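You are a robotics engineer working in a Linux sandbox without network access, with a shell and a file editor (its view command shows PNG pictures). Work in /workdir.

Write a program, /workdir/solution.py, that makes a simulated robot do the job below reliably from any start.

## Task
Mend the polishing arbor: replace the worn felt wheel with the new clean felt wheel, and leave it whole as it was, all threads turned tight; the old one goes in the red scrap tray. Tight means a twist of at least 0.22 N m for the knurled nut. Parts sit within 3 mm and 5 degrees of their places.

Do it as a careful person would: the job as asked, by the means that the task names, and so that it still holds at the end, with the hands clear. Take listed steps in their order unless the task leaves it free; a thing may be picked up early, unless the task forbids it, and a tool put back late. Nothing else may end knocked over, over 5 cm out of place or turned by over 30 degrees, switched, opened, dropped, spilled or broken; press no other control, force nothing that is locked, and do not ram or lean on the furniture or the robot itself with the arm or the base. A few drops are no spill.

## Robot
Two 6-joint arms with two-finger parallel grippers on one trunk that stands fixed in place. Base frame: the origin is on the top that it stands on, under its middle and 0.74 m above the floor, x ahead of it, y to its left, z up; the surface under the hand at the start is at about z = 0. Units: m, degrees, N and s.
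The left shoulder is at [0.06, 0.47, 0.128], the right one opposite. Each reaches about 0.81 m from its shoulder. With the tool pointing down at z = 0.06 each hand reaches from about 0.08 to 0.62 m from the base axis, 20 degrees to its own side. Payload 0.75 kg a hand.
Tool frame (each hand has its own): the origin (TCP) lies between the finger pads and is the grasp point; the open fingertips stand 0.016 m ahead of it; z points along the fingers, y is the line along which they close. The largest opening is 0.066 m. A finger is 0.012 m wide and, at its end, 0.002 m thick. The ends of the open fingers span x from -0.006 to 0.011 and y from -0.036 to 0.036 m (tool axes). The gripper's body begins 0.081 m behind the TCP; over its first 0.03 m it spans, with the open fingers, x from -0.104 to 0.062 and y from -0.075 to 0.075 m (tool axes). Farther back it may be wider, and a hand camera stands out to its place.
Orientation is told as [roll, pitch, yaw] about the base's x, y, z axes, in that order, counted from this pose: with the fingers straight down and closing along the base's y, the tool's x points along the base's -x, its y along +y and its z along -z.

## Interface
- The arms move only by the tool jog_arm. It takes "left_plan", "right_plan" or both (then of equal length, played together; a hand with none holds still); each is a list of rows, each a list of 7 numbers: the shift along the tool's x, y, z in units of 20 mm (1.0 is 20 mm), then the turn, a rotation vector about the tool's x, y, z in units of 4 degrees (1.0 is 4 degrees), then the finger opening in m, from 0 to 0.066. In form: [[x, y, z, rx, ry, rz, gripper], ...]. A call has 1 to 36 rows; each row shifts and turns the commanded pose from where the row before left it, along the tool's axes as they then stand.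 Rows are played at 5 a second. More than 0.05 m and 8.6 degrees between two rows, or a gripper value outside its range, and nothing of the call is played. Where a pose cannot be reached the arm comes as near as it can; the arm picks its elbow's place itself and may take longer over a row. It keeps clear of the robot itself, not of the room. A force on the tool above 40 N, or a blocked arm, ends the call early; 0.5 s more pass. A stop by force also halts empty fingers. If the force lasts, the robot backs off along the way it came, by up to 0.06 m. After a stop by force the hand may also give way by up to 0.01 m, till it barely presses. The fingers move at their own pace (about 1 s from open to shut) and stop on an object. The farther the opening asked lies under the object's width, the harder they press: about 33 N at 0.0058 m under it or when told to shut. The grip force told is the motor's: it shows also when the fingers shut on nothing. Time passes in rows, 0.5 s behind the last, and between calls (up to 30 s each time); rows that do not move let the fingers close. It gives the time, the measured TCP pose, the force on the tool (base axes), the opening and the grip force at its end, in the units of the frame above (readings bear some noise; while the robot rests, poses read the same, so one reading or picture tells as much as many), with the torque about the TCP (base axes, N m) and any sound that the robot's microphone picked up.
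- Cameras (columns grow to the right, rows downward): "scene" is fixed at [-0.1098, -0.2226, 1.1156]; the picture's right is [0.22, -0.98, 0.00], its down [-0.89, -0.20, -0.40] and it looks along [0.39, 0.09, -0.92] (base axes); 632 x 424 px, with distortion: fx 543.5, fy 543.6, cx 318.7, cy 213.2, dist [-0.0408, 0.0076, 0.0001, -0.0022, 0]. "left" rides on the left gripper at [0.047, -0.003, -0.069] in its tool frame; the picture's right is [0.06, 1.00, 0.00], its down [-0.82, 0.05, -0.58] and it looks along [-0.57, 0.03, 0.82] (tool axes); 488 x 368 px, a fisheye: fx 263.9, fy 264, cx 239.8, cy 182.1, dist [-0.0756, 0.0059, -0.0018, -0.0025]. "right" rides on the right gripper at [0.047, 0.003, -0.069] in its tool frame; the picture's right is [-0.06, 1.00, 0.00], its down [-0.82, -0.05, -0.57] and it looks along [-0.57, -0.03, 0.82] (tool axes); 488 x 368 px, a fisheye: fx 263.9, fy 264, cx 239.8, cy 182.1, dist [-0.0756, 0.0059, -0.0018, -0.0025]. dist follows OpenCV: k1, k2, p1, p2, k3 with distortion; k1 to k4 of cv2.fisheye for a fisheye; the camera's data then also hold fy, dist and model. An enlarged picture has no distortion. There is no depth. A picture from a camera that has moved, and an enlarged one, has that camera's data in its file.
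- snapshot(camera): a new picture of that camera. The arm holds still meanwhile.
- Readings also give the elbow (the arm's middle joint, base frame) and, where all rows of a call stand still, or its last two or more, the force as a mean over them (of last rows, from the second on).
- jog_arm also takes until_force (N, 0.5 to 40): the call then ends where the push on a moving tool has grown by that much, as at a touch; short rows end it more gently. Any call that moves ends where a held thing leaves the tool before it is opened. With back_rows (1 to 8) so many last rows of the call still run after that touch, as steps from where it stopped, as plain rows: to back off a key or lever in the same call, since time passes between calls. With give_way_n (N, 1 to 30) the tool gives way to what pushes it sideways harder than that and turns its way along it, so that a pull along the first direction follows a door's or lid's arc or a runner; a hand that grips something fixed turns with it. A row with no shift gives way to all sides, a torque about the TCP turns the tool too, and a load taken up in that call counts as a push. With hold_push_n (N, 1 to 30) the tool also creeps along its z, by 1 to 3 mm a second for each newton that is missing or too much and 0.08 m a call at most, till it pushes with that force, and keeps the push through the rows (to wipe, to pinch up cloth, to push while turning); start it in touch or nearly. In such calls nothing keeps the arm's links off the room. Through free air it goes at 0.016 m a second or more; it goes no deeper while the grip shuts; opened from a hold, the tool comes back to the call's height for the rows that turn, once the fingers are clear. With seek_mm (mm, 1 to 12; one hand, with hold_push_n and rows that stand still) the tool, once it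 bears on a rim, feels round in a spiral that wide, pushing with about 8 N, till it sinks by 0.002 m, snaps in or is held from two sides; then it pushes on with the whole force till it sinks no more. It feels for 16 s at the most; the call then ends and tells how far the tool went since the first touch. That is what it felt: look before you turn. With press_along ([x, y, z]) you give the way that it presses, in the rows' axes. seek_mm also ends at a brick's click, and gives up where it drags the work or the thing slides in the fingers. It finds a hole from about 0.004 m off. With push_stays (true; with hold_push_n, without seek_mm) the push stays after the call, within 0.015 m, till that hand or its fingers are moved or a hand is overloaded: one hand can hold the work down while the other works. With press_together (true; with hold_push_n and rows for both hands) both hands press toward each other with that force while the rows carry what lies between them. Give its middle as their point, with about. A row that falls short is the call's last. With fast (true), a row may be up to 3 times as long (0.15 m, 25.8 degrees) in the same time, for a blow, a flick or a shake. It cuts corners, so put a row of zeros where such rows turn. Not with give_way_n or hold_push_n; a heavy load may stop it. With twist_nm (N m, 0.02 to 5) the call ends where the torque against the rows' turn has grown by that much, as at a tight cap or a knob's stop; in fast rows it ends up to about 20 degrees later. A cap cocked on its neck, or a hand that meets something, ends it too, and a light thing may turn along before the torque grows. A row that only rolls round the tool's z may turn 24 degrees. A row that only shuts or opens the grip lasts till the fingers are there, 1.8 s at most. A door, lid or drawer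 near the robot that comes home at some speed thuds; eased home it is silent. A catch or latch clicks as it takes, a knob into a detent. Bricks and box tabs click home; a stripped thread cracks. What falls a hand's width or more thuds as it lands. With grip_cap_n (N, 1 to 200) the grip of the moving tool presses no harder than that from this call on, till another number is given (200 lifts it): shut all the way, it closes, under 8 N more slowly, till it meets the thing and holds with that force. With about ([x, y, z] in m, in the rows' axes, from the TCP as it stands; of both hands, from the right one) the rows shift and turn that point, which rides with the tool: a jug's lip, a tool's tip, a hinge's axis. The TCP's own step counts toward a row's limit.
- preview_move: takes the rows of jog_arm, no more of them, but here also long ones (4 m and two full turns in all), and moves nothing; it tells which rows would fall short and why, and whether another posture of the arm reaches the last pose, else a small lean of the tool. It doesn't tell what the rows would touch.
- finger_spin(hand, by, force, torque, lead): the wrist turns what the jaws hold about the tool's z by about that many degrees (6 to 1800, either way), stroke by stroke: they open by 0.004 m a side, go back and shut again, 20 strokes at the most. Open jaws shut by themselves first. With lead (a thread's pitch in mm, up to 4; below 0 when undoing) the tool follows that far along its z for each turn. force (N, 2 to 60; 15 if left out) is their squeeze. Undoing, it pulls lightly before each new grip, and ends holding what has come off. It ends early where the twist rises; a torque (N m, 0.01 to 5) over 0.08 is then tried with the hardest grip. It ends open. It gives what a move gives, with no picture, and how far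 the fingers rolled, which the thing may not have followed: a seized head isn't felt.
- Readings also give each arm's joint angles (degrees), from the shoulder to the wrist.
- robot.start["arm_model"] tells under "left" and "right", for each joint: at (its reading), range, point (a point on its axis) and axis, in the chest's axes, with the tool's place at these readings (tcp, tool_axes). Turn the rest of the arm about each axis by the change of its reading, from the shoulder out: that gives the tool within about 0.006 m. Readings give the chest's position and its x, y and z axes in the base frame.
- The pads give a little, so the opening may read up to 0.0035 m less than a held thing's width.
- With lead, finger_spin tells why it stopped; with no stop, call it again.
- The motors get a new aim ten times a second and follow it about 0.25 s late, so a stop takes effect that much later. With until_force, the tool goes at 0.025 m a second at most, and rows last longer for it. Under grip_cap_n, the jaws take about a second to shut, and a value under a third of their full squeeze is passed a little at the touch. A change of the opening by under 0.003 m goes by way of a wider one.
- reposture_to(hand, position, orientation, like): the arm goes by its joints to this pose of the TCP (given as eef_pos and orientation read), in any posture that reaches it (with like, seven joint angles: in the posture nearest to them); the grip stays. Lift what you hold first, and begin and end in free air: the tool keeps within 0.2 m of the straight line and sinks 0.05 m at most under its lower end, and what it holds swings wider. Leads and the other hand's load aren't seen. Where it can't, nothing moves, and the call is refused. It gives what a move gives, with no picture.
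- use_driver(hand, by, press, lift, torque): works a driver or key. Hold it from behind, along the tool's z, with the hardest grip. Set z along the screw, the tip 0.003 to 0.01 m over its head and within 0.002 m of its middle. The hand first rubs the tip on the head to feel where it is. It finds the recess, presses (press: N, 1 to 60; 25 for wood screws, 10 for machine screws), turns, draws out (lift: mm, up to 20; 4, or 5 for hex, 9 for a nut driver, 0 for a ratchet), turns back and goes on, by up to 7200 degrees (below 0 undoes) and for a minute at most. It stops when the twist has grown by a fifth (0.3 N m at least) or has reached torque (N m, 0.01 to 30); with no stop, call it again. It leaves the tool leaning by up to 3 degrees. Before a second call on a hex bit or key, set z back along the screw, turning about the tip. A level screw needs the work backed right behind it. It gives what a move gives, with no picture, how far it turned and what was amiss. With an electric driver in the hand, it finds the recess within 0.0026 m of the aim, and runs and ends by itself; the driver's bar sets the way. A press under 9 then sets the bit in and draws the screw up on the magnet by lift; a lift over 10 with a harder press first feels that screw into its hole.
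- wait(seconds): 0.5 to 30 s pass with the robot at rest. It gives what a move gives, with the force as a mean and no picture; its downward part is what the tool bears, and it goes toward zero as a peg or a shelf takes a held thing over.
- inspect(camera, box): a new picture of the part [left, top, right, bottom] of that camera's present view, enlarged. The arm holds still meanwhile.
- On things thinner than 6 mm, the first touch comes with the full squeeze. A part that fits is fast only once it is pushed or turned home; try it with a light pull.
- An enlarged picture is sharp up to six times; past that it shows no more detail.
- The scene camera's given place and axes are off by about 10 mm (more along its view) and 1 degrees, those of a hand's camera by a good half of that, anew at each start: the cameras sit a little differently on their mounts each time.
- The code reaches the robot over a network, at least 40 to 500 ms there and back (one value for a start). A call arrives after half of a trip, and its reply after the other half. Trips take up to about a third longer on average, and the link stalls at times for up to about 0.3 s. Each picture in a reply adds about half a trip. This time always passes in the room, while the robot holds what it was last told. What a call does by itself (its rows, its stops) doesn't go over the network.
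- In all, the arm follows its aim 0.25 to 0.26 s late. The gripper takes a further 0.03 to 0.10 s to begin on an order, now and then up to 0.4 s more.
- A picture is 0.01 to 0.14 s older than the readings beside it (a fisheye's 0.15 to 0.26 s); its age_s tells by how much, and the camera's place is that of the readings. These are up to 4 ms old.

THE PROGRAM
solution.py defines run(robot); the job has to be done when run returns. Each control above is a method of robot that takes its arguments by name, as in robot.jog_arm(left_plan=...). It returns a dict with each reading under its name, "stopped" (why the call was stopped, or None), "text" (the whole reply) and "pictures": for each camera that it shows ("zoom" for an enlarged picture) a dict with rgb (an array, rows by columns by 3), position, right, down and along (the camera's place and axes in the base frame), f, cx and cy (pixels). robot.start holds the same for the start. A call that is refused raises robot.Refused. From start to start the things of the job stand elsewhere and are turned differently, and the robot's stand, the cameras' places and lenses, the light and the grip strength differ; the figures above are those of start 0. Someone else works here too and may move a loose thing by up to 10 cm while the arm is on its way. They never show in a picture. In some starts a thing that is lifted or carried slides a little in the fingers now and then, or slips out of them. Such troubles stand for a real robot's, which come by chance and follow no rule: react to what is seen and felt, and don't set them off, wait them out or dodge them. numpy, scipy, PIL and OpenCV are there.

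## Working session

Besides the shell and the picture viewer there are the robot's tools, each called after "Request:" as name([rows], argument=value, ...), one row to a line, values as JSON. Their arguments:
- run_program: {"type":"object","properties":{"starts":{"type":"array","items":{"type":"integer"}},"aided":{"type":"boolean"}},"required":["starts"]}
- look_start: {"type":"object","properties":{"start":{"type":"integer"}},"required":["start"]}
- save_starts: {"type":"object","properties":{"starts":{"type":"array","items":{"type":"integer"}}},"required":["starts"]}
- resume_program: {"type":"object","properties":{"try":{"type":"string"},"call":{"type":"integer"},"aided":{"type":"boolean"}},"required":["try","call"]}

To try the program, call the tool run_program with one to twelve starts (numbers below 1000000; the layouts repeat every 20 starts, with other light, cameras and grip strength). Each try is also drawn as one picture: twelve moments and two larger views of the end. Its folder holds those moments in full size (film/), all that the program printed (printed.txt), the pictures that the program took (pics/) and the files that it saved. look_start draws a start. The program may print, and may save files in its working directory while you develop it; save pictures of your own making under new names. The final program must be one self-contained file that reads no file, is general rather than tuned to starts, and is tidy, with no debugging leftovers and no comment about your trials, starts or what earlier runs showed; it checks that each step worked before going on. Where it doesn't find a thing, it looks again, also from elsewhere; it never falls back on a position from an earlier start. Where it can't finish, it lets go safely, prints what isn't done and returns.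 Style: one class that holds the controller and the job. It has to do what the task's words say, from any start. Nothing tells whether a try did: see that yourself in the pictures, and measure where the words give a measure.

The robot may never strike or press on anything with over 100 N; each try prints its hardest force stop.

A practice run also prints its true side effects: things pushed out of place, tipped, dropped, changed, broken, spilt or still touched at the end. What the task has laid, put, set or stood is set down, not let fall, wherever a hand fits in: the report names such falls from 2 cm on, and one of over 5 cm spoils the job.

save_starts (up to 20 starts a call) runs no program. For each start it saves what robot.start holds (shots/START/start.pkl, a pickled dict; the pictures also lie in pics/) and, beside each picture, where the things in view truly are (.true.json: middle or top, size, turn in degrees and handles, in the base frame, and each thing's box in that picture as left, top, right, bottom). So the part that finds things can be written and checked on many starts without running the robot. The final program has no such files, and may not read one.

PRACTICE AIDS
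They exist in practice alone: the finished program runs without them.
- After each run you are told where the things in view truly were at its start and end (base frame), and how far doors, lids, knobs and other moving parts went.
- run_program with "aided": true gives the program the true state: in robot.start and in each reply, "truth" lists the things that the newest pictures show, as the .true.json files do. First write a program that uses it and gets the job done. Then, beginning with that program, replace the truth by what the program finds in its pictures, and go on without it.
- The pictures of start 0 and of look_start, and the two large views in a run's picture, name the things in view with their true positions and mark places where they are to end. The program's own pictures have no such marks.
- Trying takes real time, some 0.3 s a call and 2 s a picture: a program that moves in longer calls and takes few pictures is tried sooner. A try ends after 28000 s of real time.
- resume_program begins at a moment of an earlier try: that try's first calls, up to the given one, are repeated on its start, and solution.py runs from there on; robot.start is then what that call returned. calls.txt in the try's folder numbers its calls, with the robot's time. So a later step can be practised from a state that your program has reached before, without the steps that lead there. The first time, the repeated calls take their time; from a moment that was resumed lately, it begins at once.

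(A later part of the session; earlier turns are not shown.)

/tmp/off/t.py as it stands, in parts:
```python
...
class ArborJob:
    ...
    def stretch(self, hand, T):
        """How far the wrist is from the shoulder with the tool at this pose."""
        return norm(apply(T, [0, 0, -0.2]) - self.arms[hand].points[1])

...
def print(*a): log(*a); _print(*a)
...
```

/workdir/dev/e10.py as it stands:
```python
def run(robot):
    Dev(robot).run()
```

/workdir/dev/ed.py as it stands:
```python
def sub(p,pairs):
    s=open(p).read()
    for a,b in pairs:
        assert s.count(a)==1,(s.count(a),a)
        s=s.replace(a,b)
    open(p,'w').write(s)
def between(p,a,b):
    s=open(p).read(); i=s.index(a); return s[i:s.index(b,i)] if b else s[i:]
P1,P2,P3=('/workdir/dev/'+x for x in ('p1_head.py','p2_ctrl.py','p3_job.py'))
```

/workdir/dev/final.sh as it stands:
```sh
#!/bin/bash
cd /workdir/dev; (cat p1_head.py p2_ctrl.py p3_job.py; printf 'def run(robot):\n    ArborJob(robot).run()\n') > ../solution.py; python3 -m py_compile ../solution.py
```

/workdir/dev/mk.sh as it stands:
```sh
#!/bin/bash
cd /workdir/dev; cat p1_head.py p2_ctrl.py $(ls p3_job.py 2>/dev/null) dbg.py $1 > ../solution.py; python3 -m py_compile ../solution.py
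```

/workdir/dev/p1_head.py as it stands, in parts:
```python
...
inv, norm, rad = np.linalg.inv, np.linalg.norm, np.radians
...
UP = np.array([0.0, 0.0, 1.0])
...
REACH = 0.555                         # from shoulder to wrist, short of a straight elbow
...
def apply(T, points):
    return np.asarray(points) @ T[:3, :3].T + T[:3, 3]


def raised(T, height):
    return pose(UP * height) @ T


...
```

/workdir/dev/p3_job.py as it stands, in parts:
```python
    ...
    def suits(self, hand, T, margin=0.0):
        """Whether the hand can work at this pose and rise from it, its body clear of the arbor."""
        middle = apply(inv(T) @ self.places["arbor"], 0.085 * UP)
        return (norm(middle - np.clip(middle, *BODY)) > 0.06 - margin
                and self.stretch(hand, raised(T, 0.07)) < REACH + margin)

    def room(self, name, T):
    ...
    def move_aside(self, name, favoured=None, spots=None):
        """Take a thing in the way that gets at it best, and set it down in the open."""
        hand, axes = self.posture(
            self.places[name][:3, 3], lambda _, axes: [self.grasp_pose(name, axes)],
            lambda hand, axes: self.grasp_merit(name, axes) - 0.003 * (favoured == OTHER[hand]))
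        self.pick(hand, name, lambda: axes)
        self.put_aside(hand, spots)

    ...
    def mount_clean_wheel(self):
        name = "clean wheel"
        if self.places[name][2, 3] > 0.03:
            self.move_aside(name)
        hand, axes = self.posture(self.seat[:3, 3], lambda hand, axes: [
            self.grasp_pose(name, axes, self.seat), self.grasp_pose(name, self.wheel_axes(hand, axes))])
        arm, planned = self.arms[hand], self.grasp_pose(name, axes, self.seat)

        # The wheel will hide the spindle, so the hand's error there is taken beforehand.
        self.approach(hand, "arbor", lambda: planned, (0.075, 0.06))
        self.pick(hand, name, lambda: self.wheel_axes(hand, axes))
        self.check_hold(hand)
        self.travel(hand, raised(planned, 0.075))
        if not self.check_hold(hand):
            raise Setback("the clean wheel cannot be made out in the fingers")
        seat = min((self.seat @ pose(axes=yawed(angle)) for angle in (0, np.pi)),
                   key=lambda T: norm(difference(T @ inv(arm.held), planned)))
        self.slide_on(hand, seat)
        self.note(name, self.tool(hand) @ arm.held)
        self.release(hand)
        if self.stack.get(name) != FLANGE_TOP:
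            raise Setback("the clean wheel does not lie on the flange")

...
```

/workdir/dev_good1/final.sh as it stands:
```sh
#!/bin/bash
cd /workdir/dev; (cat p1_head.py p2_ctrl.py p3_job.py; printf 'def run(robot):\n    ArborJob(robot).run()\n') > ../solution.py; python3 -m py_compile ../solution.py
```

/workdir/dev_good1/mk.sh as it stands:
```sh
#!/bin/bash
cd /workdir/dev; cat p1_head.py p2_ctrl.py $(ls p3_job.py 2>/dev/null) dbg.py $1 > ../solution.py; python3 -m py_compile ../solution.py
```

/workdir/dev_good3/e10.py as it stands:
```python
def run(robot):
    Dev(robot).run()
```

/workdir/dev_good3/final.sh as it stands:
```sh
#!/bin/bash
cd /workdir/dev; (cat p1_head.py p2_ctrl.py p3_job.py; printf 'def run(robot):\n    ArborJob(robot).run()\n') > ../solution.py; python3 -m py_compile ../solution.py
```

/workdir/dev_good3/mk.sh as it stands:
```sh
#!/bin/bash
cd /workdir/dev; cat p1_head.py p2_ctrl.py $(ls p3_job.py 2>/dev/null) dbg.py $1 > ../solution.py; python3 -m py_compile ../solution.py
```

Request:
run_program(starts=[0], aided=true)

```text
start 0: the program ran to its end; ended at 22 s after 135 calls; force stops 0; side effects: none; picture: runs/047_start0/film.png
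truly, at the start (base frame, m): clean felt wheel middle [0.128, 0.16, 0.022], turned -9.0 degrees; knurled nut middle [0.305, 0.12, 0.126], turned -90.0 degrees; worn felt wheel middle [0.305, 0.12, 0.095], turned -90.0 degrees; felt scrap top [0.31, -0.11, 0.004], turned -93.0 degrees; leaflet middle [0.537, 0.221, 0.133], turned -86.0 degrees
truly, at the end (base frame, m): clean felt wheel middle [0.128, 0.16, 0.022], turned -9.0 degrees; knurled nut middle [0.305, 0.12, 0.126], turned -90.0 degrees; worn felt wheel middle [0.305, 0.12, 0.095], turned -90.0 degrees; felt scrap top [0.31, -0.11, 0.004], turned -93.0 degrees; leaflet middle [0.537, 0.221, 0.133], turned -86.0 degrees
-20 0.02 -20  119 robot's body  163 robot's body  152 robot's body  173 robot's body  173 robot's body
-20 0.02 0  136 robot's body  177 robot's body  170 robot's body  173 robot's body  173 robot's body
-20 0.02 20  200 robot's body  187 robot's body  186 robot's body  173 robot's body  173 robot's body
-20 0.09 -20  125 robot's body  152 robot's body  148 robot's body  152 robot's body  152 robot's body
-20 0.09 0  121 robot's body  149 robot's body  143 robot's body  152 robot's body  152 robot's body
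-20 0.09 20  119 robot's body  148 robot's body  140 robot's body  152 robot's body  153 robot's body
-20 0.19 -20 none none none   58 robot's body   61 robot's body
-20 0.19 0 none none none none none
-20 0.19 20   74 this posture   73 robot's body   71 robot's body   56 robot's body none
-70 0.02 -20  116 robot's body  153 robot's body  159 robot's body  176 robot's body  174 robot's body
-70 0.02 0  134 robot's body  164 robot's body  172 robot's body  168 robot's body  168 robot's body
-70 0.02 20  192 robot's body  183 robot's body  184 robot's body  175 robot's body  176 robot's body
-70 0.09 -20  122 robot's body  136 robot's body  144 robot's body  144 robot's body  143 robot's body
-70 0.09 0  116 robot's body  138 robot's body  143 robot's body  145 robot's body  143 robot's body
-70 0.09 20  115 robot's body  139 robot's body  143 robot's body  145 robot's body  143 robot's body
-70 0.19 -20 none none none   59 robot's body   60 robot's body
-70 0.19 0 none none none none none
-70 0.19 20 none   72 robot's body   74 robot's body   56 robot's body   56 robot's body
-110 0.02 -20  120 robot's body  162 robot's body  156 robot's body  185 robot's body  180 robot's body
-110 0.02 0  135 robot's body  178 robot's body  175 robot's body  177 robot's body  177 robot's body
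-110 0.02 20  203 robot's body  198 robot's body  194 robot's body  180 robot's body  185 robot's body
-110 0.09 -20  125 robot's body  153 robot's body  150 robot's body  157 robot's body  156 robot's body
-110 0.09 0  122 robot's body  154 robot's body  150 robot's body  156 robot's body  156 robot's body
-110 0.09 20  122 robot's body  155 robot's body  152 robot's body  156 robot's body  157 robot's body
-110 0.19 -20 none none none   61 robot's body   60 robot's body
-110 0.19 0 none none none none none
-110 0.19 20   74 this posture   73 robot's body   74 robot's body   55 robot's body   57 robot's body
```

```bash
cd /workdir/dev; python3 - <<'EOF'
from ed import *
sub(P3,[('''        """Whether the hand can work at this pose and rise from it, its body clear of the arbor."""
        middle = apply(inv(T) @ self.places["arbor"], 0.085 * UP)
        return (norm(middle - np.clip(middle, *BODY)) > 0.06 - margin
                and self.stretch(hand, raised(T, 0.07)) < REACH + margin)
''','''        """Whether the hand can work at this pose and rise from it, clear of the arbor and the trunk."""
        posts = apply(inv(T), [self.places["arbor"][:3, 3] + 0.085 * UP, 0.1 * UP, 0.2 * UP])
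        gaps = norm(posts - np.clip(posts, *BODY), axis=1) - [0.06, 0.045, 0.045]
        return gaps.min() > -margin and self.stretch(hand, raised(T, 0.07)) < REACH + margin
'''),
('''        if self.places[name][2, 3] > 0.03:
            self.move_aside(name)
''','''        if self.places[name][2, 3] > 0.03 or norm(self.places[name][:2, 3]) < 0.14:
            self.move_aside(name)  # it is perched on something, or too near the trunk to be taken freely
''')])
import pickle,numpy as np
L=pickle.load(open('/tmp/L.pkl','rb'))
BODY=np.array([(-0.104,-0.075,-0.25),(0.075,0.075,-0.06)])
def dist(T,P):
    p=(P-T[:3,3])@T[:3,:3]; return np.linalg.norm(p-np.clip(p,*BODY),axis=1).min()
print(np.sort([dist(T,np.array([[0,0,.1],[0,0,.2]])) for *_,T in L])[-12:].round(3))
EOF
python3 - <<'EOF'
import json,glob,numpy as np
for s in range(20):
    f=glob.glob(f'/workdir/shots/{s}/pics/*scene*.true.json')
    if not f: continue
    d=json.load(open(f[0])); d=d if isinstance(d,list) else d.get('things',d)
    o={t['name']:t.get('centre') or t.get('middle') or t.get('top') for t in d}
    print(s,[(k[:5],v[:2]) for k,v in o.items() if k[:5] in('clean','worn ')], 'r %.3f'%np.hypot(*o.get('clean felt wheel',[9,9])[:2]))
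EOF
./mk.sh e10.py
```

```text
[0.05  0.05  0.05  0.051 0.054 0.055 0.057 0.058 0.061 0.062 0.069 0.073]
0 [('clean', [0.128, 0.16]), ('worn ', [0.305, 0.12])] r 0.205
1 [('clean', [0.343, 0.282]), ('worn ', [0.255, 0.07])] r 0.444
2 [('clean', [0.218, 0.199]), ('worn ', [0.305, -0.03])] r 0.295
3 [('clean', [0.392, 0.153]), ('worn ', [0.305, 0.02])] r 0.421
4 [('clean', [0.318, 0.204]), ('worn ', [0.305, 0.02])] r 0.378
5 [('clean', [0.23, 0.154]), ('worn ', [0.205, -0.03])] r 0.277
6 [('clean', [0.35, 0.181]), ('worn ', [0.255, -0.03])] r 0.394
7 [('clean', [0.156, 0.314]), ('worn ', [0.255, 0.07])] r 0.351
8 [('clean', [0.356, 0.221]), ('worn ', [0.305, 0.02])] r 0.419
9 [('clean', [0.338, 0.172]), ('worn ', [0.305, 0.02])] r 0.379
10 [('clean', [0.282, 0.21]), ('worn ', [0.255, -0.03])] r 0.352
11 [('clean', [0.185, 0.279]), ('worn ', [0.205, 0.07])] r 0.335
12 [('clean', [0.337, 0.184]), ('worn ', [0.305, 0.02])] r 0.384
13 [('clean', [0.309, 0.22]), ('worn ', [0.305, 0.07])] r 0.379
14 [('clean', [0.345, 0.169]), ('worn ', [0.305, 0.02])] r 0.384
15 [('clean', [0.106, 0.134]), ('worn ', [0.205, -0.03])] r 0.171
16 [('clean', [0.396, 0.079]), ('worn ', [0.305, -0.03])] r 0.404
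17 [('clean', [0.174, 0.263]), ('worn ', [0.255, 0.02])] r 0.315
18 [('clean', [0.188, 0.249]), ('worn ', [0.255, 0.02])] r 0.312
19 [('clean', [0.161, 0.236]), ('worn ', [0.205, 0.02])] r 0.286
```

Request:
run_program(starts=[300,301,302,303,304,305,311,315,316,317,318,319])

```text
start 300: the program ran to its end; ended at 542 s after 357 calls; force stops 0; side effects: none; picture: runs/048_start300/film.png
truly, at the start (base frame, m): clean felt wheel middle [0.128, 0.16, 0.022], turned -9.0 degrees; knurled nut middle [0.305, 0.12, 0.126], turned -90.0 degrees; worn felt wheel middle [0.305, 0.12, 0.095], turned -90.0 degrees; felt scrap top [0.31, -0.11, 0.004], turned -93.0 degrees; leaflet middle [0.537, 0.221, 0.133], turned -86.0 degrees
truly, at the end (base frame, m): clean felt wheel middle [0.305, 0.12, 0.095], turned 91.0 degrees; knurled nut middle [0.305, 0.12, 0.126], turned 156.0 degrees; worn felt wheel middle [0.313, -0.112, 0.026], turned -102.0 degrees; felt scrap top [0.31, -0.11, 0.004], turned -93.0 degrees; leaflet middle [0.537, 0.221, 0.133], turned -86.0 degrees; red scrap tray middle [0.31, -0.11, 0.015], turned -93.0 degrees
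Setback: the nut slipped out of the fingers.
Done: the clean wheel is on, its nut is tight, and the worn wheel is in the tray.

start 301: the program ran to its end; ended at 750 s after 490 calls; force stops 0; side effects: none; picture: runs/048_start301/film.png
truly, at the start (base frame, m): clean felt wheel middle [0.343, 0.282, 0.022], turned 26.0 degrees; knurled nut middle [0.255, 0.07, 0.126], turned -90.0 degrees; worn felt wheel middle [0.255, 0.07, 0.095], turned -90.0 degrees; felt scrap top [0.26, -0.16, 0.004], turned -93.0 degrees; red scrap tray middle [0.26, -0.16, 0.015], turned -93.0 degrees; leaflet middle [0.549, 0.107, 0.133], turned -89.0 degrees
truly, at the end (base frame, m): clean felt wheel middle [0.255, 0.07, 0.095], turned -90.0 degrees; knurled nut middle [0.255, 0.07, 0.126], turned -63.0 degrees; worn felt wheel middle [0.262, -0.159, 0.026], turned -103.0 degrees; felt scrap top [0.261, -0.159, 0.004], turned -93.0 degrees; red scrap tray middle [0.261, -0.159, 0.015], turned -93.0 degrees; leaflet middle [0.549, 0.107, 0.133], turned -89.0 degrees
Setback: the nut slipped out of the fingers.
Setback: the clean wheel has to be taken another way.
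Setback: the nut slipped out of the fingers.
Setback: the nut does not sit square in the fingers.
Setback: the nut does not sit square in the fingers.
Done: the clean wheel is on, its nut is tight, and the worn wheel is in the tray.

start 302: the program ran to its end; ended at 523 s after 350 calls; force stops 0; side effects: none; picture: runs/048_start302/film.png
truly, at the start (base frame, m): clean felt wheel middle [0.218, 0.199, 0.022], turned -32.0 degrees; knurled nut middle [0.305, -0.03, 0.126], turned -90.0 degrees; worn felt wheel middle [0.305, -0.03, 0.095], turned -90.0 degrees; felt scrap top [0.31, -0.26, 0.004], turned -93.0 degrees; red scrap tray middle [0.31, -0.26, 0.015], turned -93.0 degrees; leaflet middle [0.578, -0.105, 0.133], turned -83.0 degrees
truly, at the end (base frame, m): clean felt wheel middle [0.305, -0.03, 0.095], turned -91.0 degrees; knurled nut middle [0.305, -0.03, 0.126], turned 141.0 degrees; worn felt wheel middle [0.312, -0.257, 0.026], turned -110.0 degrees; felt scrap top [0.311, -0.259, 0.004], turned -93.0 degrees; red scrap tray middle [0.311, -0.259, 0.015], turned -93.0 degrees; leaflet middle [0.578, -0.105, 0.133], turned -83.0 degrees
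Done: the clean wheel is on, its nut is tight, and the worn wheel is in the tray.

start 303: the program ran to its end; ended at 559 s after 341 calls; force stops 0; side effects: none; picture: runs/048_start303/film.png
truly, at the start (base frame, m): clean felt wheel middle [0.392, 0.153, 0.022], turned -141.0 degrees; knurled nut middle [0.305, 0.02, 0.126], turned -90.0 degrees; worn felt wheel middle [0.305, 0.02, 0.095], turned -90.0 degrees; felt scrap top [0.31, -0.21, 0.004], turned -93.0 degrees; red scrap tray middle [0.31, -0.21, 0.015], turned -93.0 degrees; leaflet middle [0.603, -0.027, 0.133], turned -91.0 degrees
truly, at the end (base frame, m): clean felt wheel middle [0.305, 0.02, 0.095], turned -91.0 degrees; knurled nut middle [0.305, 0.02, 0.126], turned 139.0 degrees; worn felt wheel middle [0.311, -0.209, 0.026], turned -107.0 degrees; felt scrap top [0.311, -0.21, 0.004], turned -93.0 degrees; red scrap tray middle [0.311, -0.21, 0.015], turned -93.0 degrees
Done: the clean wheel is on, its nut is tight, and the worn wheel is in the tray.

start 304: the program ran to its end; ended at 732 s after 431 calls; force stops 0; side effects: none; picture: runs/048_start304/film.png
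truly, at the start (base frame, m): clean felt wheel middle [0.318, 0.204, 0.022], turned -82.0 degrees; knurled nut middle [0.305, 0.02, 0.126], turned -90.0 degrees; worn felt wheel middle [0.305, 0.02, 0.095], turned -90.0 degrees; felt scrap top [0.31, -0.21, 0.004], turned -93.0 degrees; red scrap tray middle [0.31, -0.21, 0.015], turned -93.0 degrees; leaflet middle [0.567, 0.08, 0.133], turned -91.0 degrees
truly, at the end (base frame, m): clean felt wheel middle [0.305, 0.02, 0.095], turned -90.0 degrees; knurled nut middle [0.305, 0.02, 0.126], turned 147.0 degrees; worn felt wheel middle [0.311, -0.205, 0.026], turned -103.0 degrees; felt scrap top [0.311, -0.209, 0.004], turned -93.0 degrees; red scrap tray middle [0.311, -0.209, 0.015], turned -93.0 degrees; leaflet middle [0.567, 0.08, 0.133], turned -91.0 degrees
Setback: the clean wheel slipped out of the fingers.
Setback: the nut does not sit square in the fingers.
Setback: the nut slipped out of the fingers.
Done: the clean wheel is on, its nut is tight, and the worn wheel is in the tray.

start 305: the program ran to its end; ended at 633 s after 351 calls; force stops 0; side effects: none; picture: runs/048_start305/film.png
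truly, at the start (base frame, m): clean felt wheel middle [0.23, 0.154, 0.022], turned -129.0 degrees; knurled nut middle [0.205, -0.03, 0.126], turned -90.0 degrees; worn felt wheel middle [0.205, -0.03, 0.095], turned -90.0 degrees; felt scrap top [0.21, -0.26, 0.004], turned -93.0 degrees; leaflet middle [0.46, 0.096, 0.133], turned -80.0 degrees; red scrap tray middle [0.21, -0.26, 0.015], turned -93.0 degrees
truly, at the end (base frame, m): clean felt wheel middle [0.205, -0.03, 0.095], turned -90.0 degrees; knurled nut middle [0.205, -0.03, 0.126], turned 155.0 degrees; worn felt wheel middle [0.214, -0.263, 0.026], turned -107.0 degrees; felt scrap top [0.211, -0.259, 0.004], turned -93.0 degrees; red scrap tray middle [0.211, -0.259, 0.015], turned -93.0 degrees; leaflet middle [0.46, 0.096, 0.133], turned -80.0 degrees
Done: the clean wheel is on, its nut is tight, and the worn wheel is in the tray.

start 311: the program ran to its end; ended at 539 s after 357 calls; force stops 0; side effects: none; picture: runs/048_start311/film.png
truly, at the start (base frame, m): clean felt wheel middle [0.185, 0.279, 0.022], turned 170.0 degrees; knurled nut middle [0.205, 0.07, 0.126], turned -90.0 degrees; worn felt wheel middle [0.205, 0.07, 0.095], turned -90.0 degrees; felt scrap top [0.21, -0.16, 0.004], turned -93.0 degrees; leaflet middle [0.487, 0.118, 0.133], turned -93.0 degrees; red scrap tray middle [0.21, -0.16, 0.015], turned -93.0 degrees
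truly, at the end (base frame, m): clean felt wheel middle [0.205, 0.07, 0.095], turned 89.0 degrees; knurled nut middle [0.205, 0.07, 0.126], turned 83.0 degrees; worn felt wheel middle [0.211, -0.158, 0.026], turned -101.0 degrees; felt scrap top [0.211, -0.159, 0.004], turned -93.0 degrees; red scrap tray middle [0.211, -0.159, 0.015], turned -93.0 degrees; leaflet middle [0.487, 0.118, 0.133], turned -93.0 degrees
Setback: the nut slipped out of the fingers.
Done: the clean wheel is on, its nut is tight, and the worn wheel is in the tray.

start 315: the program ran to its end; ended at 595 s after 328 calls; force stops 0; side effects: none; picture: runs/048_start315/film.png
truly, at the start (base frame, m): clean felt wheel middle [0.106, 0.134, 0.022], turned -170.0 degrees; knurled nut middle [0.205, -0.03, 0.126], turned -90.0 degrees; worn felt wheel middle [0.205, -0.03, 0.095], turned -90.0 degrees; felt scrap top [0.21, -0.26, 0.004], turned -93.0 degrees; red scrap tray middle [0.21, -0.26, 0.015], turned -93.0 degrees; leaflet middle [0.482, 0.013, 0.133], turned -99.0 degrees
truly, at the end (base frame, m): clean felt wheel middle [0.205, -0.03, 0.095], turned -91.0 degrees; knurled nut middle [0.205, -0.03, 0.126], turned 164.0 degrees; worn felt wheel middle [0.212, -0.26, 0.026], turned -110.0 degrees; felt scrap top [0.21, -0.26, 0.004], turned -93.0 degrees; red scrap tray middle [0.21, -0.26, 0.015], turned -93.0 degrees
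Done: the clean wheel is on, its nut is tight, and the worn wheel is in the tray.

start 316: the program ran to its end; ended at 570 s after 371 calls; force stops 0; side effects: none; picture: runs/048_start316/film.png
truly, at the start (base frame, m): clean felt wheel middle [0.396, 0.079, 0.022], turned 167.0 degrees; knurled nut middle [0.305, -0.03, 0.126], turned -90.0 degrees; worn felt wheel middle [0.305, -0.03, 0.095], turned -90.0 degrees; felt scrap top [0.31, -0.26, 0.004], turned -93.0 degrees; red scrap tray middle [0.31, -0.26, 0.015], turned -93.0 degrees; leaflet middle [0.595, -0.131, 0.133], turned -93.0 degrees
truly, at the end (base frame, m): clean felt wheel middle [0.305, -0.03, 0.095], turned -91.0 degrees; knurled nut middle [0.305, -0.03, 0.126], turned 151.0 degrees; worn felt wheel middle [0.313, -0.257, 0.026], turned -111.0 degrees; felt scrap top [0.31, -0.26, 0.004], turned -93.0 degrees; red scrap tray middle [0.31, -0.26, 0.015], turned -93.0 degrees; leaflet middle [0.595, -0.131, 0.133], turned -93.0 degrees
Done: the clean wheel is on, its nut is tight, and the worn wheel is in the tray.

start 317: the program ran to its end; ended at 623 s after 382 calls; force stops 0; side effects: none; picture: runs/048_start317/film.png
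truly, at the start (base frame, m): clean felt wheel middle [0.174, 0.263, 0.022], turned 39.0 degrees; knurled nut middle [0.255, 0.02, 0.126], turned -90.0 degrees; worn felt wheel middle [0.255, 0.02, 0.095], turned -90.0 degrees; felt scrap top [0.26, -0.21, 0.004], turned -93.0 degrees; red scrap tray middle [0.26, -0.21, 0.015], turned -93.0 degrees; leaflet middle [0.558, -0.056, 0.133], turned -100.0 degrees
truly, at the end (base frame, m): clean felt wheel middle [0.255, 0.02, 0.095], turned -90.0 degrees; knurled nut middle [0.255, 0.02, 0.126], turned 145.0 degrees; worn felt wheel middle [0.259, -0.205, 0.026], turned -103.0 degrees; felt scrap top [0.26, -0.21, 0.004], turned -93.0 degrees; red scrap tray middle [0.26, -0.21, 0.015], turned -93.0 degrees
Setback: the nut does not sit square in the fingers.
Done: the clean wheel is on, its nut is tight, and the worn wheel is in the tray.

start 318: the program ran to its end; ended at 641 s after 390 calls; force stops 0; side effects: none; picture: runs/048_start318/film.png
truly, at the start (base frame, m): clean felt wheel middle [0.188, 0.249, 0.022], turned 4.0 degrees; knurled nut middle [0.255, 0.02, 0.126], turned -90.0 degrees; worn felt wheel middle [0.255, 0.02, 0.095], turned -90.0 degrees; felt scrap top [0.26, -0.21, 0.004], turned -93.0 degrees; leaflet middle [0.539, 0.118, 0.133], turned -83.0 degrees; red scrap tray middle [0.26, -0.21, 0.015], turned -93.0 degrees
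truly, at the end (base frame, m): clean felt wheel middle [0.255, 0.02, 0.095], turned -90.0 degrees; knurled nut middle [0.255, 0.02, 0.126], turned 111.0 degrees; worn felt wheel middle [0.262, -0.21, 0.026], turned -106.0 degrees; felt scrap top [0.26, -0.21, 0.004], turned -93.0 degrees; red scrap tray middle [0.26, -0.21, 0.015], turned -93.0 degrees; leaflet middle [0.539, 0.118, 0.133], turned -83.0 degrees
Setback: the nut has to be taken another way.
Done: the clean wheel is on, its nut is tight, and the worn wheel is in the tray.

start 319: the program ran to its end; ended at 541 s after 345 calls; force stops 0; side effects: none; picture: runs/048_start319/film.png
truly, at the start (base frame, m): clean felt wheel middle [0.161, 0.236, 0.022], turned 43.0 degrees; knurled nut middle [0.205, 0.02, 0.126], turned -90.0 degrees; worn felt wheel middle [0.205, 0.02, 0.095], turned -90.0 degrees; felt scrap top [0.21, -0.21, 0.004], turned -93.0 degrees; leaflet middle [0.458, 0.117, 0.133], turned -78.0 degrees; red scrap tray middle [0.21, -0.21, 0.015], turned -93.0 degrees
truly, at the end (base frame, m): clean felt wheel middle [0.205, 0.02, 0.095], turned 90.0 degrees; knurled nut middle [0.205, 0.02, 0.126], turned 159.0 degrees; worn felt wheel middle [0.211, -0.207, 0.026], turned -103.0 degrees; felt scrap top [0.211, -0.209, 0.004], turned -93.0 degrees; red scrap tray middle [0.211, -0.209, 0.015], turned -93.0 degrees; leaflet middle [0.458, 0.117, 0.133], turned -78.0 degrees
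Done: the clean wheel is on, its nut is tight, and the worn wheel is in the tray.
```

```bash
cd /workdir; for d in runs/048_start*; do echo "$d $(grep TWIST $d/log.txt | awk '{printf "%s@%s ",$2,$4}')"; done; for s in 301 304 317; do echo == $s; grep -B3 "not sit square" runs/048_start$s/log.txt | cut -c1-170; done
```

```text
runs/048_start300 0.07@-149 0.05@-149 0.06@-149 0.05@-148 0.09@-148 0.05@-149 -0.10@98 0.13@98 0.28@97 0.31@96 0.34@95 0.34@93 0.37@92 0.38@91 0.41@89 
runs/048_start301 0.07@-147 0.04@-148 0.04@-148 0.07@-148 0.05@-148 0.06@-148 -0.12@109 0.11@109 0.31@108 0.34@107 0.35@106 0.37@104 0.38@103 0.38@101 0.46@100 
runs/048_start302 0.04@-146 0.07@-146 0.03@-147 0.10@-146 0.08@-146 0.09@-146 -0.10@89 0.15@89 0.30@88 0.36@87 0.34@86 0.39@84 0.38@83 0.43@82 
runs/048_start303 0.06@-142 0.04@-143 0.05@-143 0.03@-143 0.05@-143 0.09@-143 -0.03@106 0.22@106 0.30@105 0.33@104 0.36@103 0.36@101 0.35@100 0.38@99 0.38@97 0.43@96 
runs/048_start304 0.06@-141 0.08@-141 0.03@-141 0.07@-141 0.05@-142 0.07@-142 0.18@104 0.35@103 0.38@102 0.40@101 0.39@99 0.45@98 
runs/048_start305 0.05@-145 0.03@-144 0.10@-144 0.02@-143 0.09@-144 0.06@-144 -0.10@103 0.12@103 0.30@102 0.35@101 0.36@100 0.38@98 0.43@97 
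runs/048_start311 0.05@-141 0.07@-141 0.06@-142 0.04@-141 0.08@-141 0.07@-142 -0.11@103 0.13@103 0.30@103 0.32@102 0.32@100 0.36@99 0.43@97 
runs/048_start315 0.07@-143 0.07@-143 0.06@-143 0.06@-143 0.08@-143 0.04@-143 0.11@107 0.36@107 0.33@106 0.35@105 0.41@103 
runs/048_start316 0.08@-141 0.06@-141 0.09@-141 0.04@-141 0.06@-141 0.07@-141 -0.08@111 0.06@111 0.32@111 0.38@110 0.37@108 0.40@107 0.42@105 
runs/048_start317 0.08@-141 0.06@-141 0.05@-141 0.07@-142 0.03@-141 0.06@-141 -0.09@107 0.13@107 0.41@106 
runs/048_start318 0.07@-139 0.05@-138 0.08@-138 0.07@-139 0.08@-139 0.04@-139 0.08@107 0.28@107 0.35@106 0.36@105 0.39@103 0.38@102 0.45@101 
runs/048_start319 0.08@-140 0.07@-140 0.05@-141 0.07@-141 0.07@-141 0.03@-141 -0.09@107 0.12@107 0.32@106 0.35@105 0.36@104 0.39@102 0.39@101 0.43@99 
== 301
   fit v310 0.41 face:0.91 fill 0.97 moved mm  -0.0   0.0  -0.0 deg   0.1  -0.0  -0.1
   fit v310 0.34 boss:0.13 face:0.60 fill 0.96 moved mm  -0.6  -1.1   1.8 deg  -1.7   1.2   1.2
HOLD True nut mm   0.2  -0.9   3.2 deg   0.1   3.3   0.6 pos [ 2.   0.1 24.2]
Setback: the nut does not sit square in the fingers.
--
   fit v351 0.40 face:0.89 fill 0.97 moved mm   0.0   0.0  -0.1 deg   0.1  -0.0   0.6
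   fit v351 0.41 face:0.92 fill 0.97 moved mm   0.0   0.0  -0.0 deg   0.1  -0.0   0.7
HOLD True nut mm   0.4  -0.3   2.5 deg  -0.1   2.9   0.1 pos [ 1.6  0.2 22.1]
Setback: the nut does not sit square in the fingers.
== 304
   fit v277 0.45 boss:0.07 face:0.90 fill 0.96 moved mm  -0.0   0.0  -0.0 deg   0.0   0.0   0.5
   fit v277 0.43 boss:0.06 face:0.89 fill 0.96 moved mm   0.0  -0.0   0.0 deg   0.0   0.1   1.0
HOLD True nut mm   0.5   0.1   2.1 deg  -0.0   3.6   0.3 pos [ 1.2  0.1 21.9]
Setback: the nut does not sit square in the fingers.
== 317
   fit v254 0.45 boss:0.05 face:0.91 fill 0.95 moved mm   0.0   0.0  -0.0 deg   0.0  -0.0  -0.3
   fit v254 0.45 boss:0.05 face:0.92 fill 0.95 moved mm  -0.0   0.0  -0.0 deg   0.0  -0.0  -0.0
HOLD True nut mm   0.8   0.1   4.0 deg  -0.2   4.4  -0.1 pos [ 1.6  0.2 24.9]
Setback: the nut does not sit square in the fingers.
```

Request:
run_program(starts=[320,321,323,326,327,328,329,330,332,333,334,336])

```text
start 320: the program ran to its end; ended at 531 s after 345 calls; force stops 0; side effects: none; picture: runs/049_start320/film.png
truly, at the start (base frame, m): clean felt wheel middle [0.128, 0.16, 0.022], turned -9.0 degrees; knurled nut middle [0.305, 0.12, 0.126], turned -90.0 degrees; worn felt wheel middle [0.305, 0.12, 0.095], turned -90.0 degrees; felt scrap top [0.31, -0.11, 0.004], turned -93.0 degrees; leaflet middle [0.537, 0.221, 0.133], turned -86.0 degrees; red scrap tray middle [0.31, -0.11, 0.015], turned -93.0 degrees
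truly, at the end (base frame, m): clean felt wheel middle [0.305, 0.12, 0.095], turned 92.0 degrees; knurled nut middle [0.305, 0.12, 0.126], turned -54.0 degrees; worn felt wheel middle [0.312, -0.114, 0.026], turned -102.0 degrees; felt scrap top [0.31, -0.111, 0.004], turned -93.0 degrees; leaflet middle [0.537, 0.221, 0.133], turned -86.0 degrees; red scrap tray middle [0.31, -0.111, 0.015], turned -93.0 degrees
Done: the clean wheel is on, its nut is tight, and the worn wheel is in the tray.

start 321: the program ran to its end; ended at 557 s after 359 calls; force stops 0; side effects: none; picture: runs/049_start321/film.png
truly, at the start (base frame, m): clean felt wheel middle [0.343, 0.282, 0.022], turned 26.0 degrees; knurled nut middle [0.255, 0.07, 0.126], turned -90.0 degrees; worn felt wheel middle [0.255, 0.07, 0.095], turned -90.0 degrees; felt scrap top [0.26, -0.16, 0.004], turned -93.0 degrees; leaflet middle [0.549, 0.107, 0.133], turned -89.0 degrees; red scrap tray middle [0.26, -0.16, 0.015], turned -93.0 degrees
truly, at the end (base frame, m): clean felt wheel middle [0.255, 0.07, 0.095], turned -89.0 degrees; knurled nut middle [0.255, 0.07, 0.126], turned 144.0 degrees; worn felt wheel middle [0.263, -0.157, 0.026], turned -102.0 degrees; felt scrap top [0.262, -0.158, 0.004], turned -93.0 degrees; red scrap tray middle [0.262, -0.158, 0.015], turned -93.0 degrees; leaflet middle [0.549, 0.107, 0.133], turned -89.0 degrees
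Setback: the clean wheel has to be taken another way.
Done: the clean wheel is on, its nut is tight, and the worn wheel is in the tray.

start 323: the program ran to its end; ended at 550 s after 347 calls; force stops 0; side effects: none; picture: runs/049_start323/film.png
truly, at the start (base frame, m): clean felt wheel middle [0.392, 0.153, 0.022], turned -141.0 degrees; knurled nut middle [0.305, 0.02, 0.126], turned -90.0 degrees; worn felt wheel middle [0.305, 0.02, 0.095], turned -90.0 degrees; felt scrap top [0.31, -0.21, 0.004], turned -93.0 degrees; red scrap tray middle [0.31, -0.21, 0.015], turned -93.0 degrees; leaflet middle [0.603, -0.027, 0.133], turned -91.0 degrees
truly, at the end (base frame, m): clean felt wheel middle [0.305, 0.02, 0.095], turned -91.0 degrees; knurled nut middle [0.305, 0.02, 0.126], turned 146.0 degrees; worn felt wheel middle [0.312, -0.209, 0.026], turned -108.0 degrees; felt scrap top [0.311, -0.208, 0.004], turned -93.0 degrees; red scrap tray middle [0.311, -0.208, 0.015], turned -93.0 degrees
Done: the clean wheel is on, its nut is tight, and the worn wheel is in the tray.

start 326: the program ran to its end; ended at 529 s after 346 calls; force stops 0; side effects: none; picture: runs/049_start326/film.png
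truly, at the start (base frame, m): clean felt wheel middle [0.35, 0.181, 0.022], turned 0.0 degrees; knurled nut middle [0.255, -0.03, 0.126], turned -90.0 degrees; worn felt wheel middle [0.255, -0.03, 0.095], turned -90.0 degrees; felt scrap top [0.26, -0.26, 0.004], turned -93.0 degrees; red scrap tray middle [0.26, -0.26, 0.015], turned -93.0 degrees; leaflet middle [0.542, 0.009, 0.133], turned -98.0 degrees
truly, at the end (base frame, m): clean felt wheel middle [0.255, -0.03, 0.095], turned -90.0 degrees; knurled nut middle [0.255, -0.03, 0.126], turned 157.0 degrees; worn felt wheel middle [0.26, -0.262, 0.026], turned -110.0 degrees; felt scrap top [0.26, -0.26, 0.004], turned -93.0 degrees; red scrap tray middle [0.26, -0.26, 0.015], turned -93.0 degrees
Done: the clean wheel is on, its nut is tight, and the worn wheel is in the tray.

start 327: the program ran to its end; ended at 546 s after 328 calls; force stops 0; side effects: none; picture: runs/049_start327/film.png
truly, at the start (base frame, m): clean felt wheel middle [0.156, 0.314, 0.022], turned 44.0 degrees; knurled nut middle [0.255, 0.07, 0.126], turned -90.0 degrees; worn felt wheel middle [0.255, 0.07, 0.095], turned -90.0 degrees; felt scrap top [0.26, -0.16, 0.004], turned -93.0 degrees; leaflet middle [0.441, 0.186, 0.133], turned -94.0 degrees; red scrap tray middle [0.26, -0.16, 0.015], turned -93.0 degrees
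truly, at the end (base frame, m): clean felt wheel middle [0.255, 0.07, 0.095], turned 90.0 degrees; knurled nut middle [0.255, 0.07, 0.126], turned 143.0 degrees; worn felt wheel middle [0.26, -0.156, 0.026], turned -103.0 degrees; felt scrap top [0.261, -0.158, 0.004], turned -93.0 degrees; leaflet middle [0.441, 0.186, 0.133], turned -94.0 degrees; red scrap tray middle [0.261, -0.158, 0.015], turned -93.0 degrees
Done: the clean wheel is on, its nut is tight, and the worn wheel is in the tray.

start 328: the program ran to its end; ended at 536 s after 346 calls; force stops 0; side effects: none; picture: runs/049_start328/film.png
truly, at the start (base frame, m): clean felt wheel middle [0.356, 0.221, 0.022], turned -49.0 degrees; knurled nut middle [0.305, 0.02, 0.126], turned -90.0 degrees; worn felt wheel middle [0.305, 0.02, 0.095], turned -90.0 degrees; felt scrap top [0.31, -0.21, 0.004], turned -93.0 degrees; red scrap tray middle [0.31, -0.21, 0.015], turned -93.0 degrees; leaflet middle [0.599, 0.102, 0.133], turned -90.0 degrees
truly, at the end (base frame, m): clean felt wheel middle [0.305, 0.02, 0.095], turned -90.0 degrees; knurled nut middle [0.305, 0.02, 0.126], turned 147.0 degrees; worn felt wheel middle [0.312, -0.209, 0.026], turned -108.0 degrees; felt scrap top [0.311, -0.209, 0.004], turned -93.0 degrees; red scrap tray middle [0.311, -0.209, 0.015], turned -93.0 degrees; leaflet middle [0.599, 0.102, 0.133], turned -90.0 degrees
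Done: the clean wheel is on, its nut is tight, and the worn wheel is in the tray.

start 329: the program ran to its end; ended at 551 s after 337 calls; force stops 0; side effects: none; picture: runs/049_start329/film.png
truly, at the start (base frame, m): clean felt wheel middle [0.338, 0.172, 0.022], turned -17.0 degrees; knurled nut middle [0.305, 0.02, 0.126], turned -90.0 degrees; worn felt wheel middle [0.305, 0.02, 0.095], turned -90.0 degrees; felt scrap top [0.31, -0.21, 0.004], turned -93.0 degrees; red scrap tray middle [0.31, -0.21, 0.015], turned -93.0 degrees; leaflet middle [0.559, 0.044, 0.133], turned -87.0 degrees
truly, at the end (base frame, m): clean felt wheel middle [0.305, 0.02, 0.095], turned -92.0 degrees; knurled nut middle [0.305, 0.02, 0.126], turned 149.0 degrees; worn felt wheel middle [0.313, -0.207, 0.026], turned -107.0 degrees; felt scrap top [0.311, -0.209, 0.004], turned -93.0 degrees; red scrap tray middle [0.311, -0.209, 0.015], turned -93.0 degrees
Done: the clean wheel is on, its nut is tight, and the worn wheel is in the tray.

start 330: the program ran to its end; ended at 565 s after 337 calls; force stops 0; side effects: none; picture: runs/049_start330/film.png
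truly, at the start (base frame, m): clean felt wheel middle [0.282, 0.21, 0.022], turned 117.0 degrees; knurled nut middle [0.255, -0.03, 0.126], turned -90.0 degrees; worn felt wheel middle [0.255, -0.03, 0.095], turned -90.0 degrees; felt scrap top [0.26, -0.26, 0.004], turned -93.0 degrees; red scrap tray middle [0.26, -0.26, 0.015], turned -93.0 degrees; leaflet middle [0.555, 0.012, 0.133], turned -84.0 degrees
truly, at the end (base frame, m): clean felt wheel middle [0.255, -0.03, 0.095], turned 89.0 degrees; knurled nut middle [0.255, -0.03, 0.126], turned 158.0 degrees; worn felt wheel middle [0.261, -0.258, 0.026], turned -110.0 degrees; felt scrap top [0.26, -0.26, 0.004], turned -93.0 degrees; red scrap tray middle [0.26, -0.26, 0.015], turned -93.0 degrees
Done: the clean wheel is on, its nut is tight, and the worn wheel is in the tray.

start 332: the program ran to its end; ended at 528 s after 366 calls; force stops 0; side effects: none; picture: runs/049_start332/film.png
truly, at the start (base frame, m): clean felt wheel middle [0.337, 0.184, 0.022], turned -48.0 degrees; knurled nut middle [0.305, 0.02, 0.126], turned -90.0 degrees; worn felt wheel middle [0.305, 0.02, 0.095], turned -90.0 degrees; felt scrap top [0.31, -0.21, 0.004], turned -93.0 degrees; red scrap tray middle [0.31, -0.21, 0.015], turned -93.0 degrees; leaflet middle [0.592, 0.074, 0.133], turned -88.0 degrees
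truly, at the end (base frame, m): clean felt wheel middle [0.305, 0.02, 0.095], turned -91.0 degrees; knurled nut middle [0.305, 0.02, 0.126], turned 139.0 degrees; worn felt wheel middle [0.31, -0.206, 0.026], turned -106.0 degrees; felt scrap top [0.311, -0.209, 0.004], turned -93.0 degrees; red scrap tray middle [0.311, -0.209, 0.015], turned -93.0 degrees
Done: the clean wheel is on, its nut is tight, and the worn wheel is in the tray.

start 333: the program ran to its end; ended at 523 s after 332 calls; force stops 0; side effects: none; picture: runs/049_start333/film.png
truly, at the start (base frame, m): clean felt wheel middle [0.309, 0.22, 0.022], turned -146.0 degrees; knurled nut middle [0.305, 0.07, 0.126], turned -90.0 degrees; worn felt wheel middle [0.305, 0.07, 0.095], turned -90.0 degrees; felt scrap top [0.31, -0.16, 0.004], turned -93.0 degrees; red scrap tray middle [0.31, -0.16, 0.015], turned -93.0 degrees; leaflet middle [0.554, 0.171, 0.133], turned -82.0 degrees
truly, at the end (base frame, m): clean felt wheel middle [0.305, 0.07, 0.095], turned 89.0 degrees; knurled nut middle [0.305, 0.07, 0.126], turned 151.0 degrees; worn felt wheel middle [0.311, -0.155, 0.026], turned -104.0 degrees; felt scrap top [0.311, -0.158, 0.004], turned -93.0 degrees; red scrap tray middle [0.311, -0.158, 0.015], turned -93.0 degrees; leaflet middle [0.554, 0.171, 0.133], turned -82.0 degrees
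Done: the clean wheel is on, its nut is tight, and the worn wheel is in the tray.

start 334: the program ran to its end; ended at 605 s after 334 calls; force stops 0; side effects: none; picture: runs/049_start334/film.png
truly, at the start (base frame, m): clean felt wheel middle [0.345, 0.169, 0.022], turned -164.0 degrees; knurled nut middle [0.305, 0.02, 0.126], turned -90.0 degrees; worn felt wheel middle [0.305, 0.02, 0.095], turned -90.0 degrees; felt scrap top [0.31, -0.21, 0.004], turned -93.0 degrees; red scrap tray middle [0.31, -0.21, 0.015], turned -93.0 degrees; leaflet middle [0.591, 0.0, 0.133], turned -94.0 degrees
truly, at the end (base frame, m): clean felt wheel middle [0.305, 0.02, 0.095], turned -92.0 degrees; knurled nut middle [0.305, 0.02, 0.126], turned 149.0 degrees; worn felt wheel middle [0.31, -0.206, 0.026], turned -106.0 degrees; felt scrap top [0.311, -0.209, 0.004], turned -93.0 degrees; red scrap tray middle [0.311, -0.209, 0.015], turned -93.0 degrees
Done: the clean wheel is on, its nut is tight, and the worn wheel is in the tray.

start 336: the program ran to its end; ended at 565 s after 337 calls; force stops 0; side effects: none; picture: runs/049_start336/film.png
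truly, at the start (base frame, m): clean felt wheel middle [0.396, 0.079, 0.022], turned 167.0 degrees; knurled nut middle [0.305, -0.03, 0.126], turned -90.0 degrees; worn felt wheel middle [0.305, -0.03, 0.095], turned -90.0 degrees; felt scrap top [0.31, -0.26, 0.004], turned -93.0 degrees; red scrap tray middle [0.31, -0.26, 0.015], turned -93.0 degrees; leaflet middle [0.595, -0.131, 0.133], turned -93.0 degrees
truly, at the end (base frame, m): clean felt wheel middle [0.305, -0.03, 0.095], turned -91.0 degrees; knurled nut middle [0.305, -0.03, 0.126], turned 155.0 degrees; worn felt wheel middle [0.311, -0.258, 0.026], turned -111.0 degrees; felt scrap top [0.311, -0.259, 0.004], turned -93.0 degrees; red scrap tray middle [0.311, -0.259, 0.015], turned -93.0 degrees; leaflet middle [0.595, -0.131, 0.133], turned -93.0 degrees
Done: the clean wheel is on, its nut is tight, and the worn wheel is in the tray.
```

```bash
cd /workdir; n=0; for d in runs/{021,023,024,025,037,038,048,049}_start*; do n=$((n+1)); done; echo runs $n; cat runs/{021,023,024,025,037,038,048,049}_start*/printed.txt | grep -i "setback\|stopped" | sed 's/Not done.*//' | sort | uniq -c | sort -rn; for d in runs/{021,023,024,025,037,038,048,049}_start*; do grep -B3 "wheel slipped" $d/log.txt | grep "^#" | tail -1 | cut -c1-130 | sed "s|^|$d |"; done
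```

```text
runs 88
     22 Setback: the nut slipped out of the fingers.
     17 Setback: the nut does not sit square in the fingers.
      9 Setback: the clean wheel slipped out of the fingers.
      7 Setback: the worn wheel slipped out of the fingers.
      7 Setback: the thread does not take.
      4 Setback: the nut has to be taken another way.
      4 Setback: the fingers did not shut on the nut.
      3 Stopped: there were too many setbacks. 
      3 Setback: the hand met something on its way.
      2 Stopped: the nut is nowhere to be seen. 
      2 Setback: the clean wheel has to be taken another way.
      2 Setback: the clean wheel does not go down on the flange.
      1 Setback: the nut has come off the stud.
      1 Setback: the nut binds before it is home.
runs/021_start1 #288 451s jog_ar l 6  [282.4 220.1 188.4] [3.8, -2.0, -53.4] F [3.4, -3.5, 1.0] M 0.01 g 0.0002 25.3 heard: thud | stopped in row 
runs/021_start9 #167 259s jog_ar l 12  [332.3 171.  107.6] [-1.9, -6.6, 16.0] F [0.7, -0.7, 4.3] M -0.01 g 0.0001 22.7 stopped in row 11 (left han
runs/023_start118 #110 182s jog_ar r 12  [252.   20.4 189.4] [-0.9, -12.5, 71.1] F [2.0, 2.5, 2.0] M -0.03 g 0.0001 23.8 stopped in row 12 (right ha
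runs/025_start123 #184 254s jog_ar l 12  [392.5 159.4 114. ] [-2.3, -6.2, -111.4] F [-1.7, 1.0, -1.1] M 0.04 g 0.0 23.8 stopped in row 12 (left hand
runs/025_start128 #184 267s jog_ar l 5  [363.1 227.  185.5] [6.0, -5.7, -25.6] F [2.3, -0.8, 1.5] M 0.04 g 0.0002 25.6 stopped in row 5 (left hand):
runs/037_start205 #199 361s jog_ar l 11  [229.6 158.2 116.2] [0.1, -9.3, -113.9] F [1.8, -3.0, 1.8] M -0.05 g 0.0001 26.0 stopped in row 11 (left ha
runs/037_start224 #137 236s jog_ar r 11  [306.5  11.8 188.4] [4.0, -15.1, 63.6] F [3.8, 6.2, 3.4] M -0.02 g 0.0 25.4 head pan, tilt: [-5.5, 54.9] | 
runs/038_start101 #177 265s jog_ar r 11  [258.6 -38.5 121.7] [-2.8, -9.2, 75.2] F [0.6, 2.2, 3.3] M 0.01 g 0.0 26.0 stopped in row 9 (right hand): t
runs/038_start2 #139 253s jog_ar r 12  [302.9 -31.  186.1] [1.9, -3.4, 57.0] F [3.4, 5.5, 1.7] M 0.02 g 0.0001 22.8 stopped in row 12 (right hand)
runs/048_start304 #183 307s jog_ar l 5  [315.3 205.1 184.8] [0.9, -6.5, -51.6] F [1.7, -1.6, 0.7] M 0.04 g 0.0 22.6 stopped in row 5 (left hand): th
```

```bash
cd /workdir; rm -rf dev_good4; mkdir dev_good4; cp dev/p?_*.py dev_good4/; dev/final.sh; python3 -m pyflakes solution.py 2>&1 | head; python3 - <<'EOF'
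import ast,collections,re
src=open('solution.py').read(); t=ast.parse(src)
loads=collections.Counter(n.id for n in ast.walk(t) if isinstance(n,ast.Name) and isinstance(n.ctx,ast.Load))
attrs=collections.Counter(n.attr for n in ast.walk(t) if isinstance(n,ast.Attribute) and isinstance(n.ctx,ast.Load))
for n in t.body:
    if isinstance(n,ast.Assign):
        for x in ast.walk(n):
            if isinstance(x,ast.Name) and isinstance(x.ctx,ast.Store) and not loads[x.id]: print('unused const',x.id)
    if isinstance(n,ast.FunctionDef) and not loads[n.name]: print('unused fn',n.name)
    if isinstance(n,ast.ClassDef):
        for f in n.body:
            if isinstance(f,ast.FunctionDef):
                if not attrs[f.name]: print('unused method',f.name)
for f in ast.walk(t):
    if isinstance(f,ast.FunctionDef):
        st={n.id for n in ast.walk(f) if isinstance(n,ast.Name) and isinstance(n.ctx,ast.Store)}|{a.arg for a in f.args.args}
        ld={n.id for n in ast.walk(f) if isinstance(n,ast.Name) and isinstance(n.ctx,ast.Load)}
        u=st-ld-{'_','self'}
        if u: print('unused local',f.name,u)
print('no doc:',[f.name for f in ast.walk(t) if isinstance(f,ast.FunctionDef) and not ast.get_docstring(f) and f.end_lineno-f.lineno>5])
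for i,l in enumerate(src.split('\n'),1):
    if len(l)>108: print(i,len(l),l.strip()[:150])
print(src.count('\n'))
EOF
tail -8 solution.py
```

```text
python3.13: No module named pyflakes
unused method __init__
unused fn run
no doc: ['__init__', 'set_down', 'unscrew_nut', 'tighten_nut', 'scrap_worn_wheel', 'mount_clean_wheel', 'fit_nut', 'attempt', 'run', 'leads']
168 110 Outline("face", rings((NUT_RADIUS, KNURL), (BOSS_RADIUS, NUT_HEIGHT - 0.0005)), None, "grey")]
183 116 SPINDLE = [STUD, Outline("shaft", rings((0.008, FLANGE_TOP), (0.008, FLANGE_TOP + SHAFT_HEIGHT)), None, "any", 0.0),
371 109 pose=T, score=good.sum() / max(len(good), 30), weakest=shares.real.min(), fill=min(fills, default=0),
390 116 if "face" in scores and (result.weakest < 0.18 or scores.get("hole", 1) < 0.15 or scores.get("boss", 1) < 0.45):
688 109 view = self.look(hand, apply(self.tool(hand), np.vstack(self.fingers(hand, 1.3) + [[0.02, 0, TIP]])))
825 110 """Which of these points are by another thing or, unless propped, on the bench before its backdrop."""
1172 121 if not self.check_hold(hand) or norm(arm.held[:2, 3]) > 0.003 or tilt_of(DOWN @ arm.held[:3, :3]) > rad(2.5):
1273 112 self.seat = pose(self.places["arbor"][:3, 3] + FLANGE_TOP * UP, levelled(self.places[name])[:3, :3])
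1388
            try:
                self.attempt(ending, 2)
            except (Trouble, self.robot.Refused) as trouble:
                print(f"The hands could not be cleared: {trouble}.")


def run(robot):
    ArborJob(robot).run()
```

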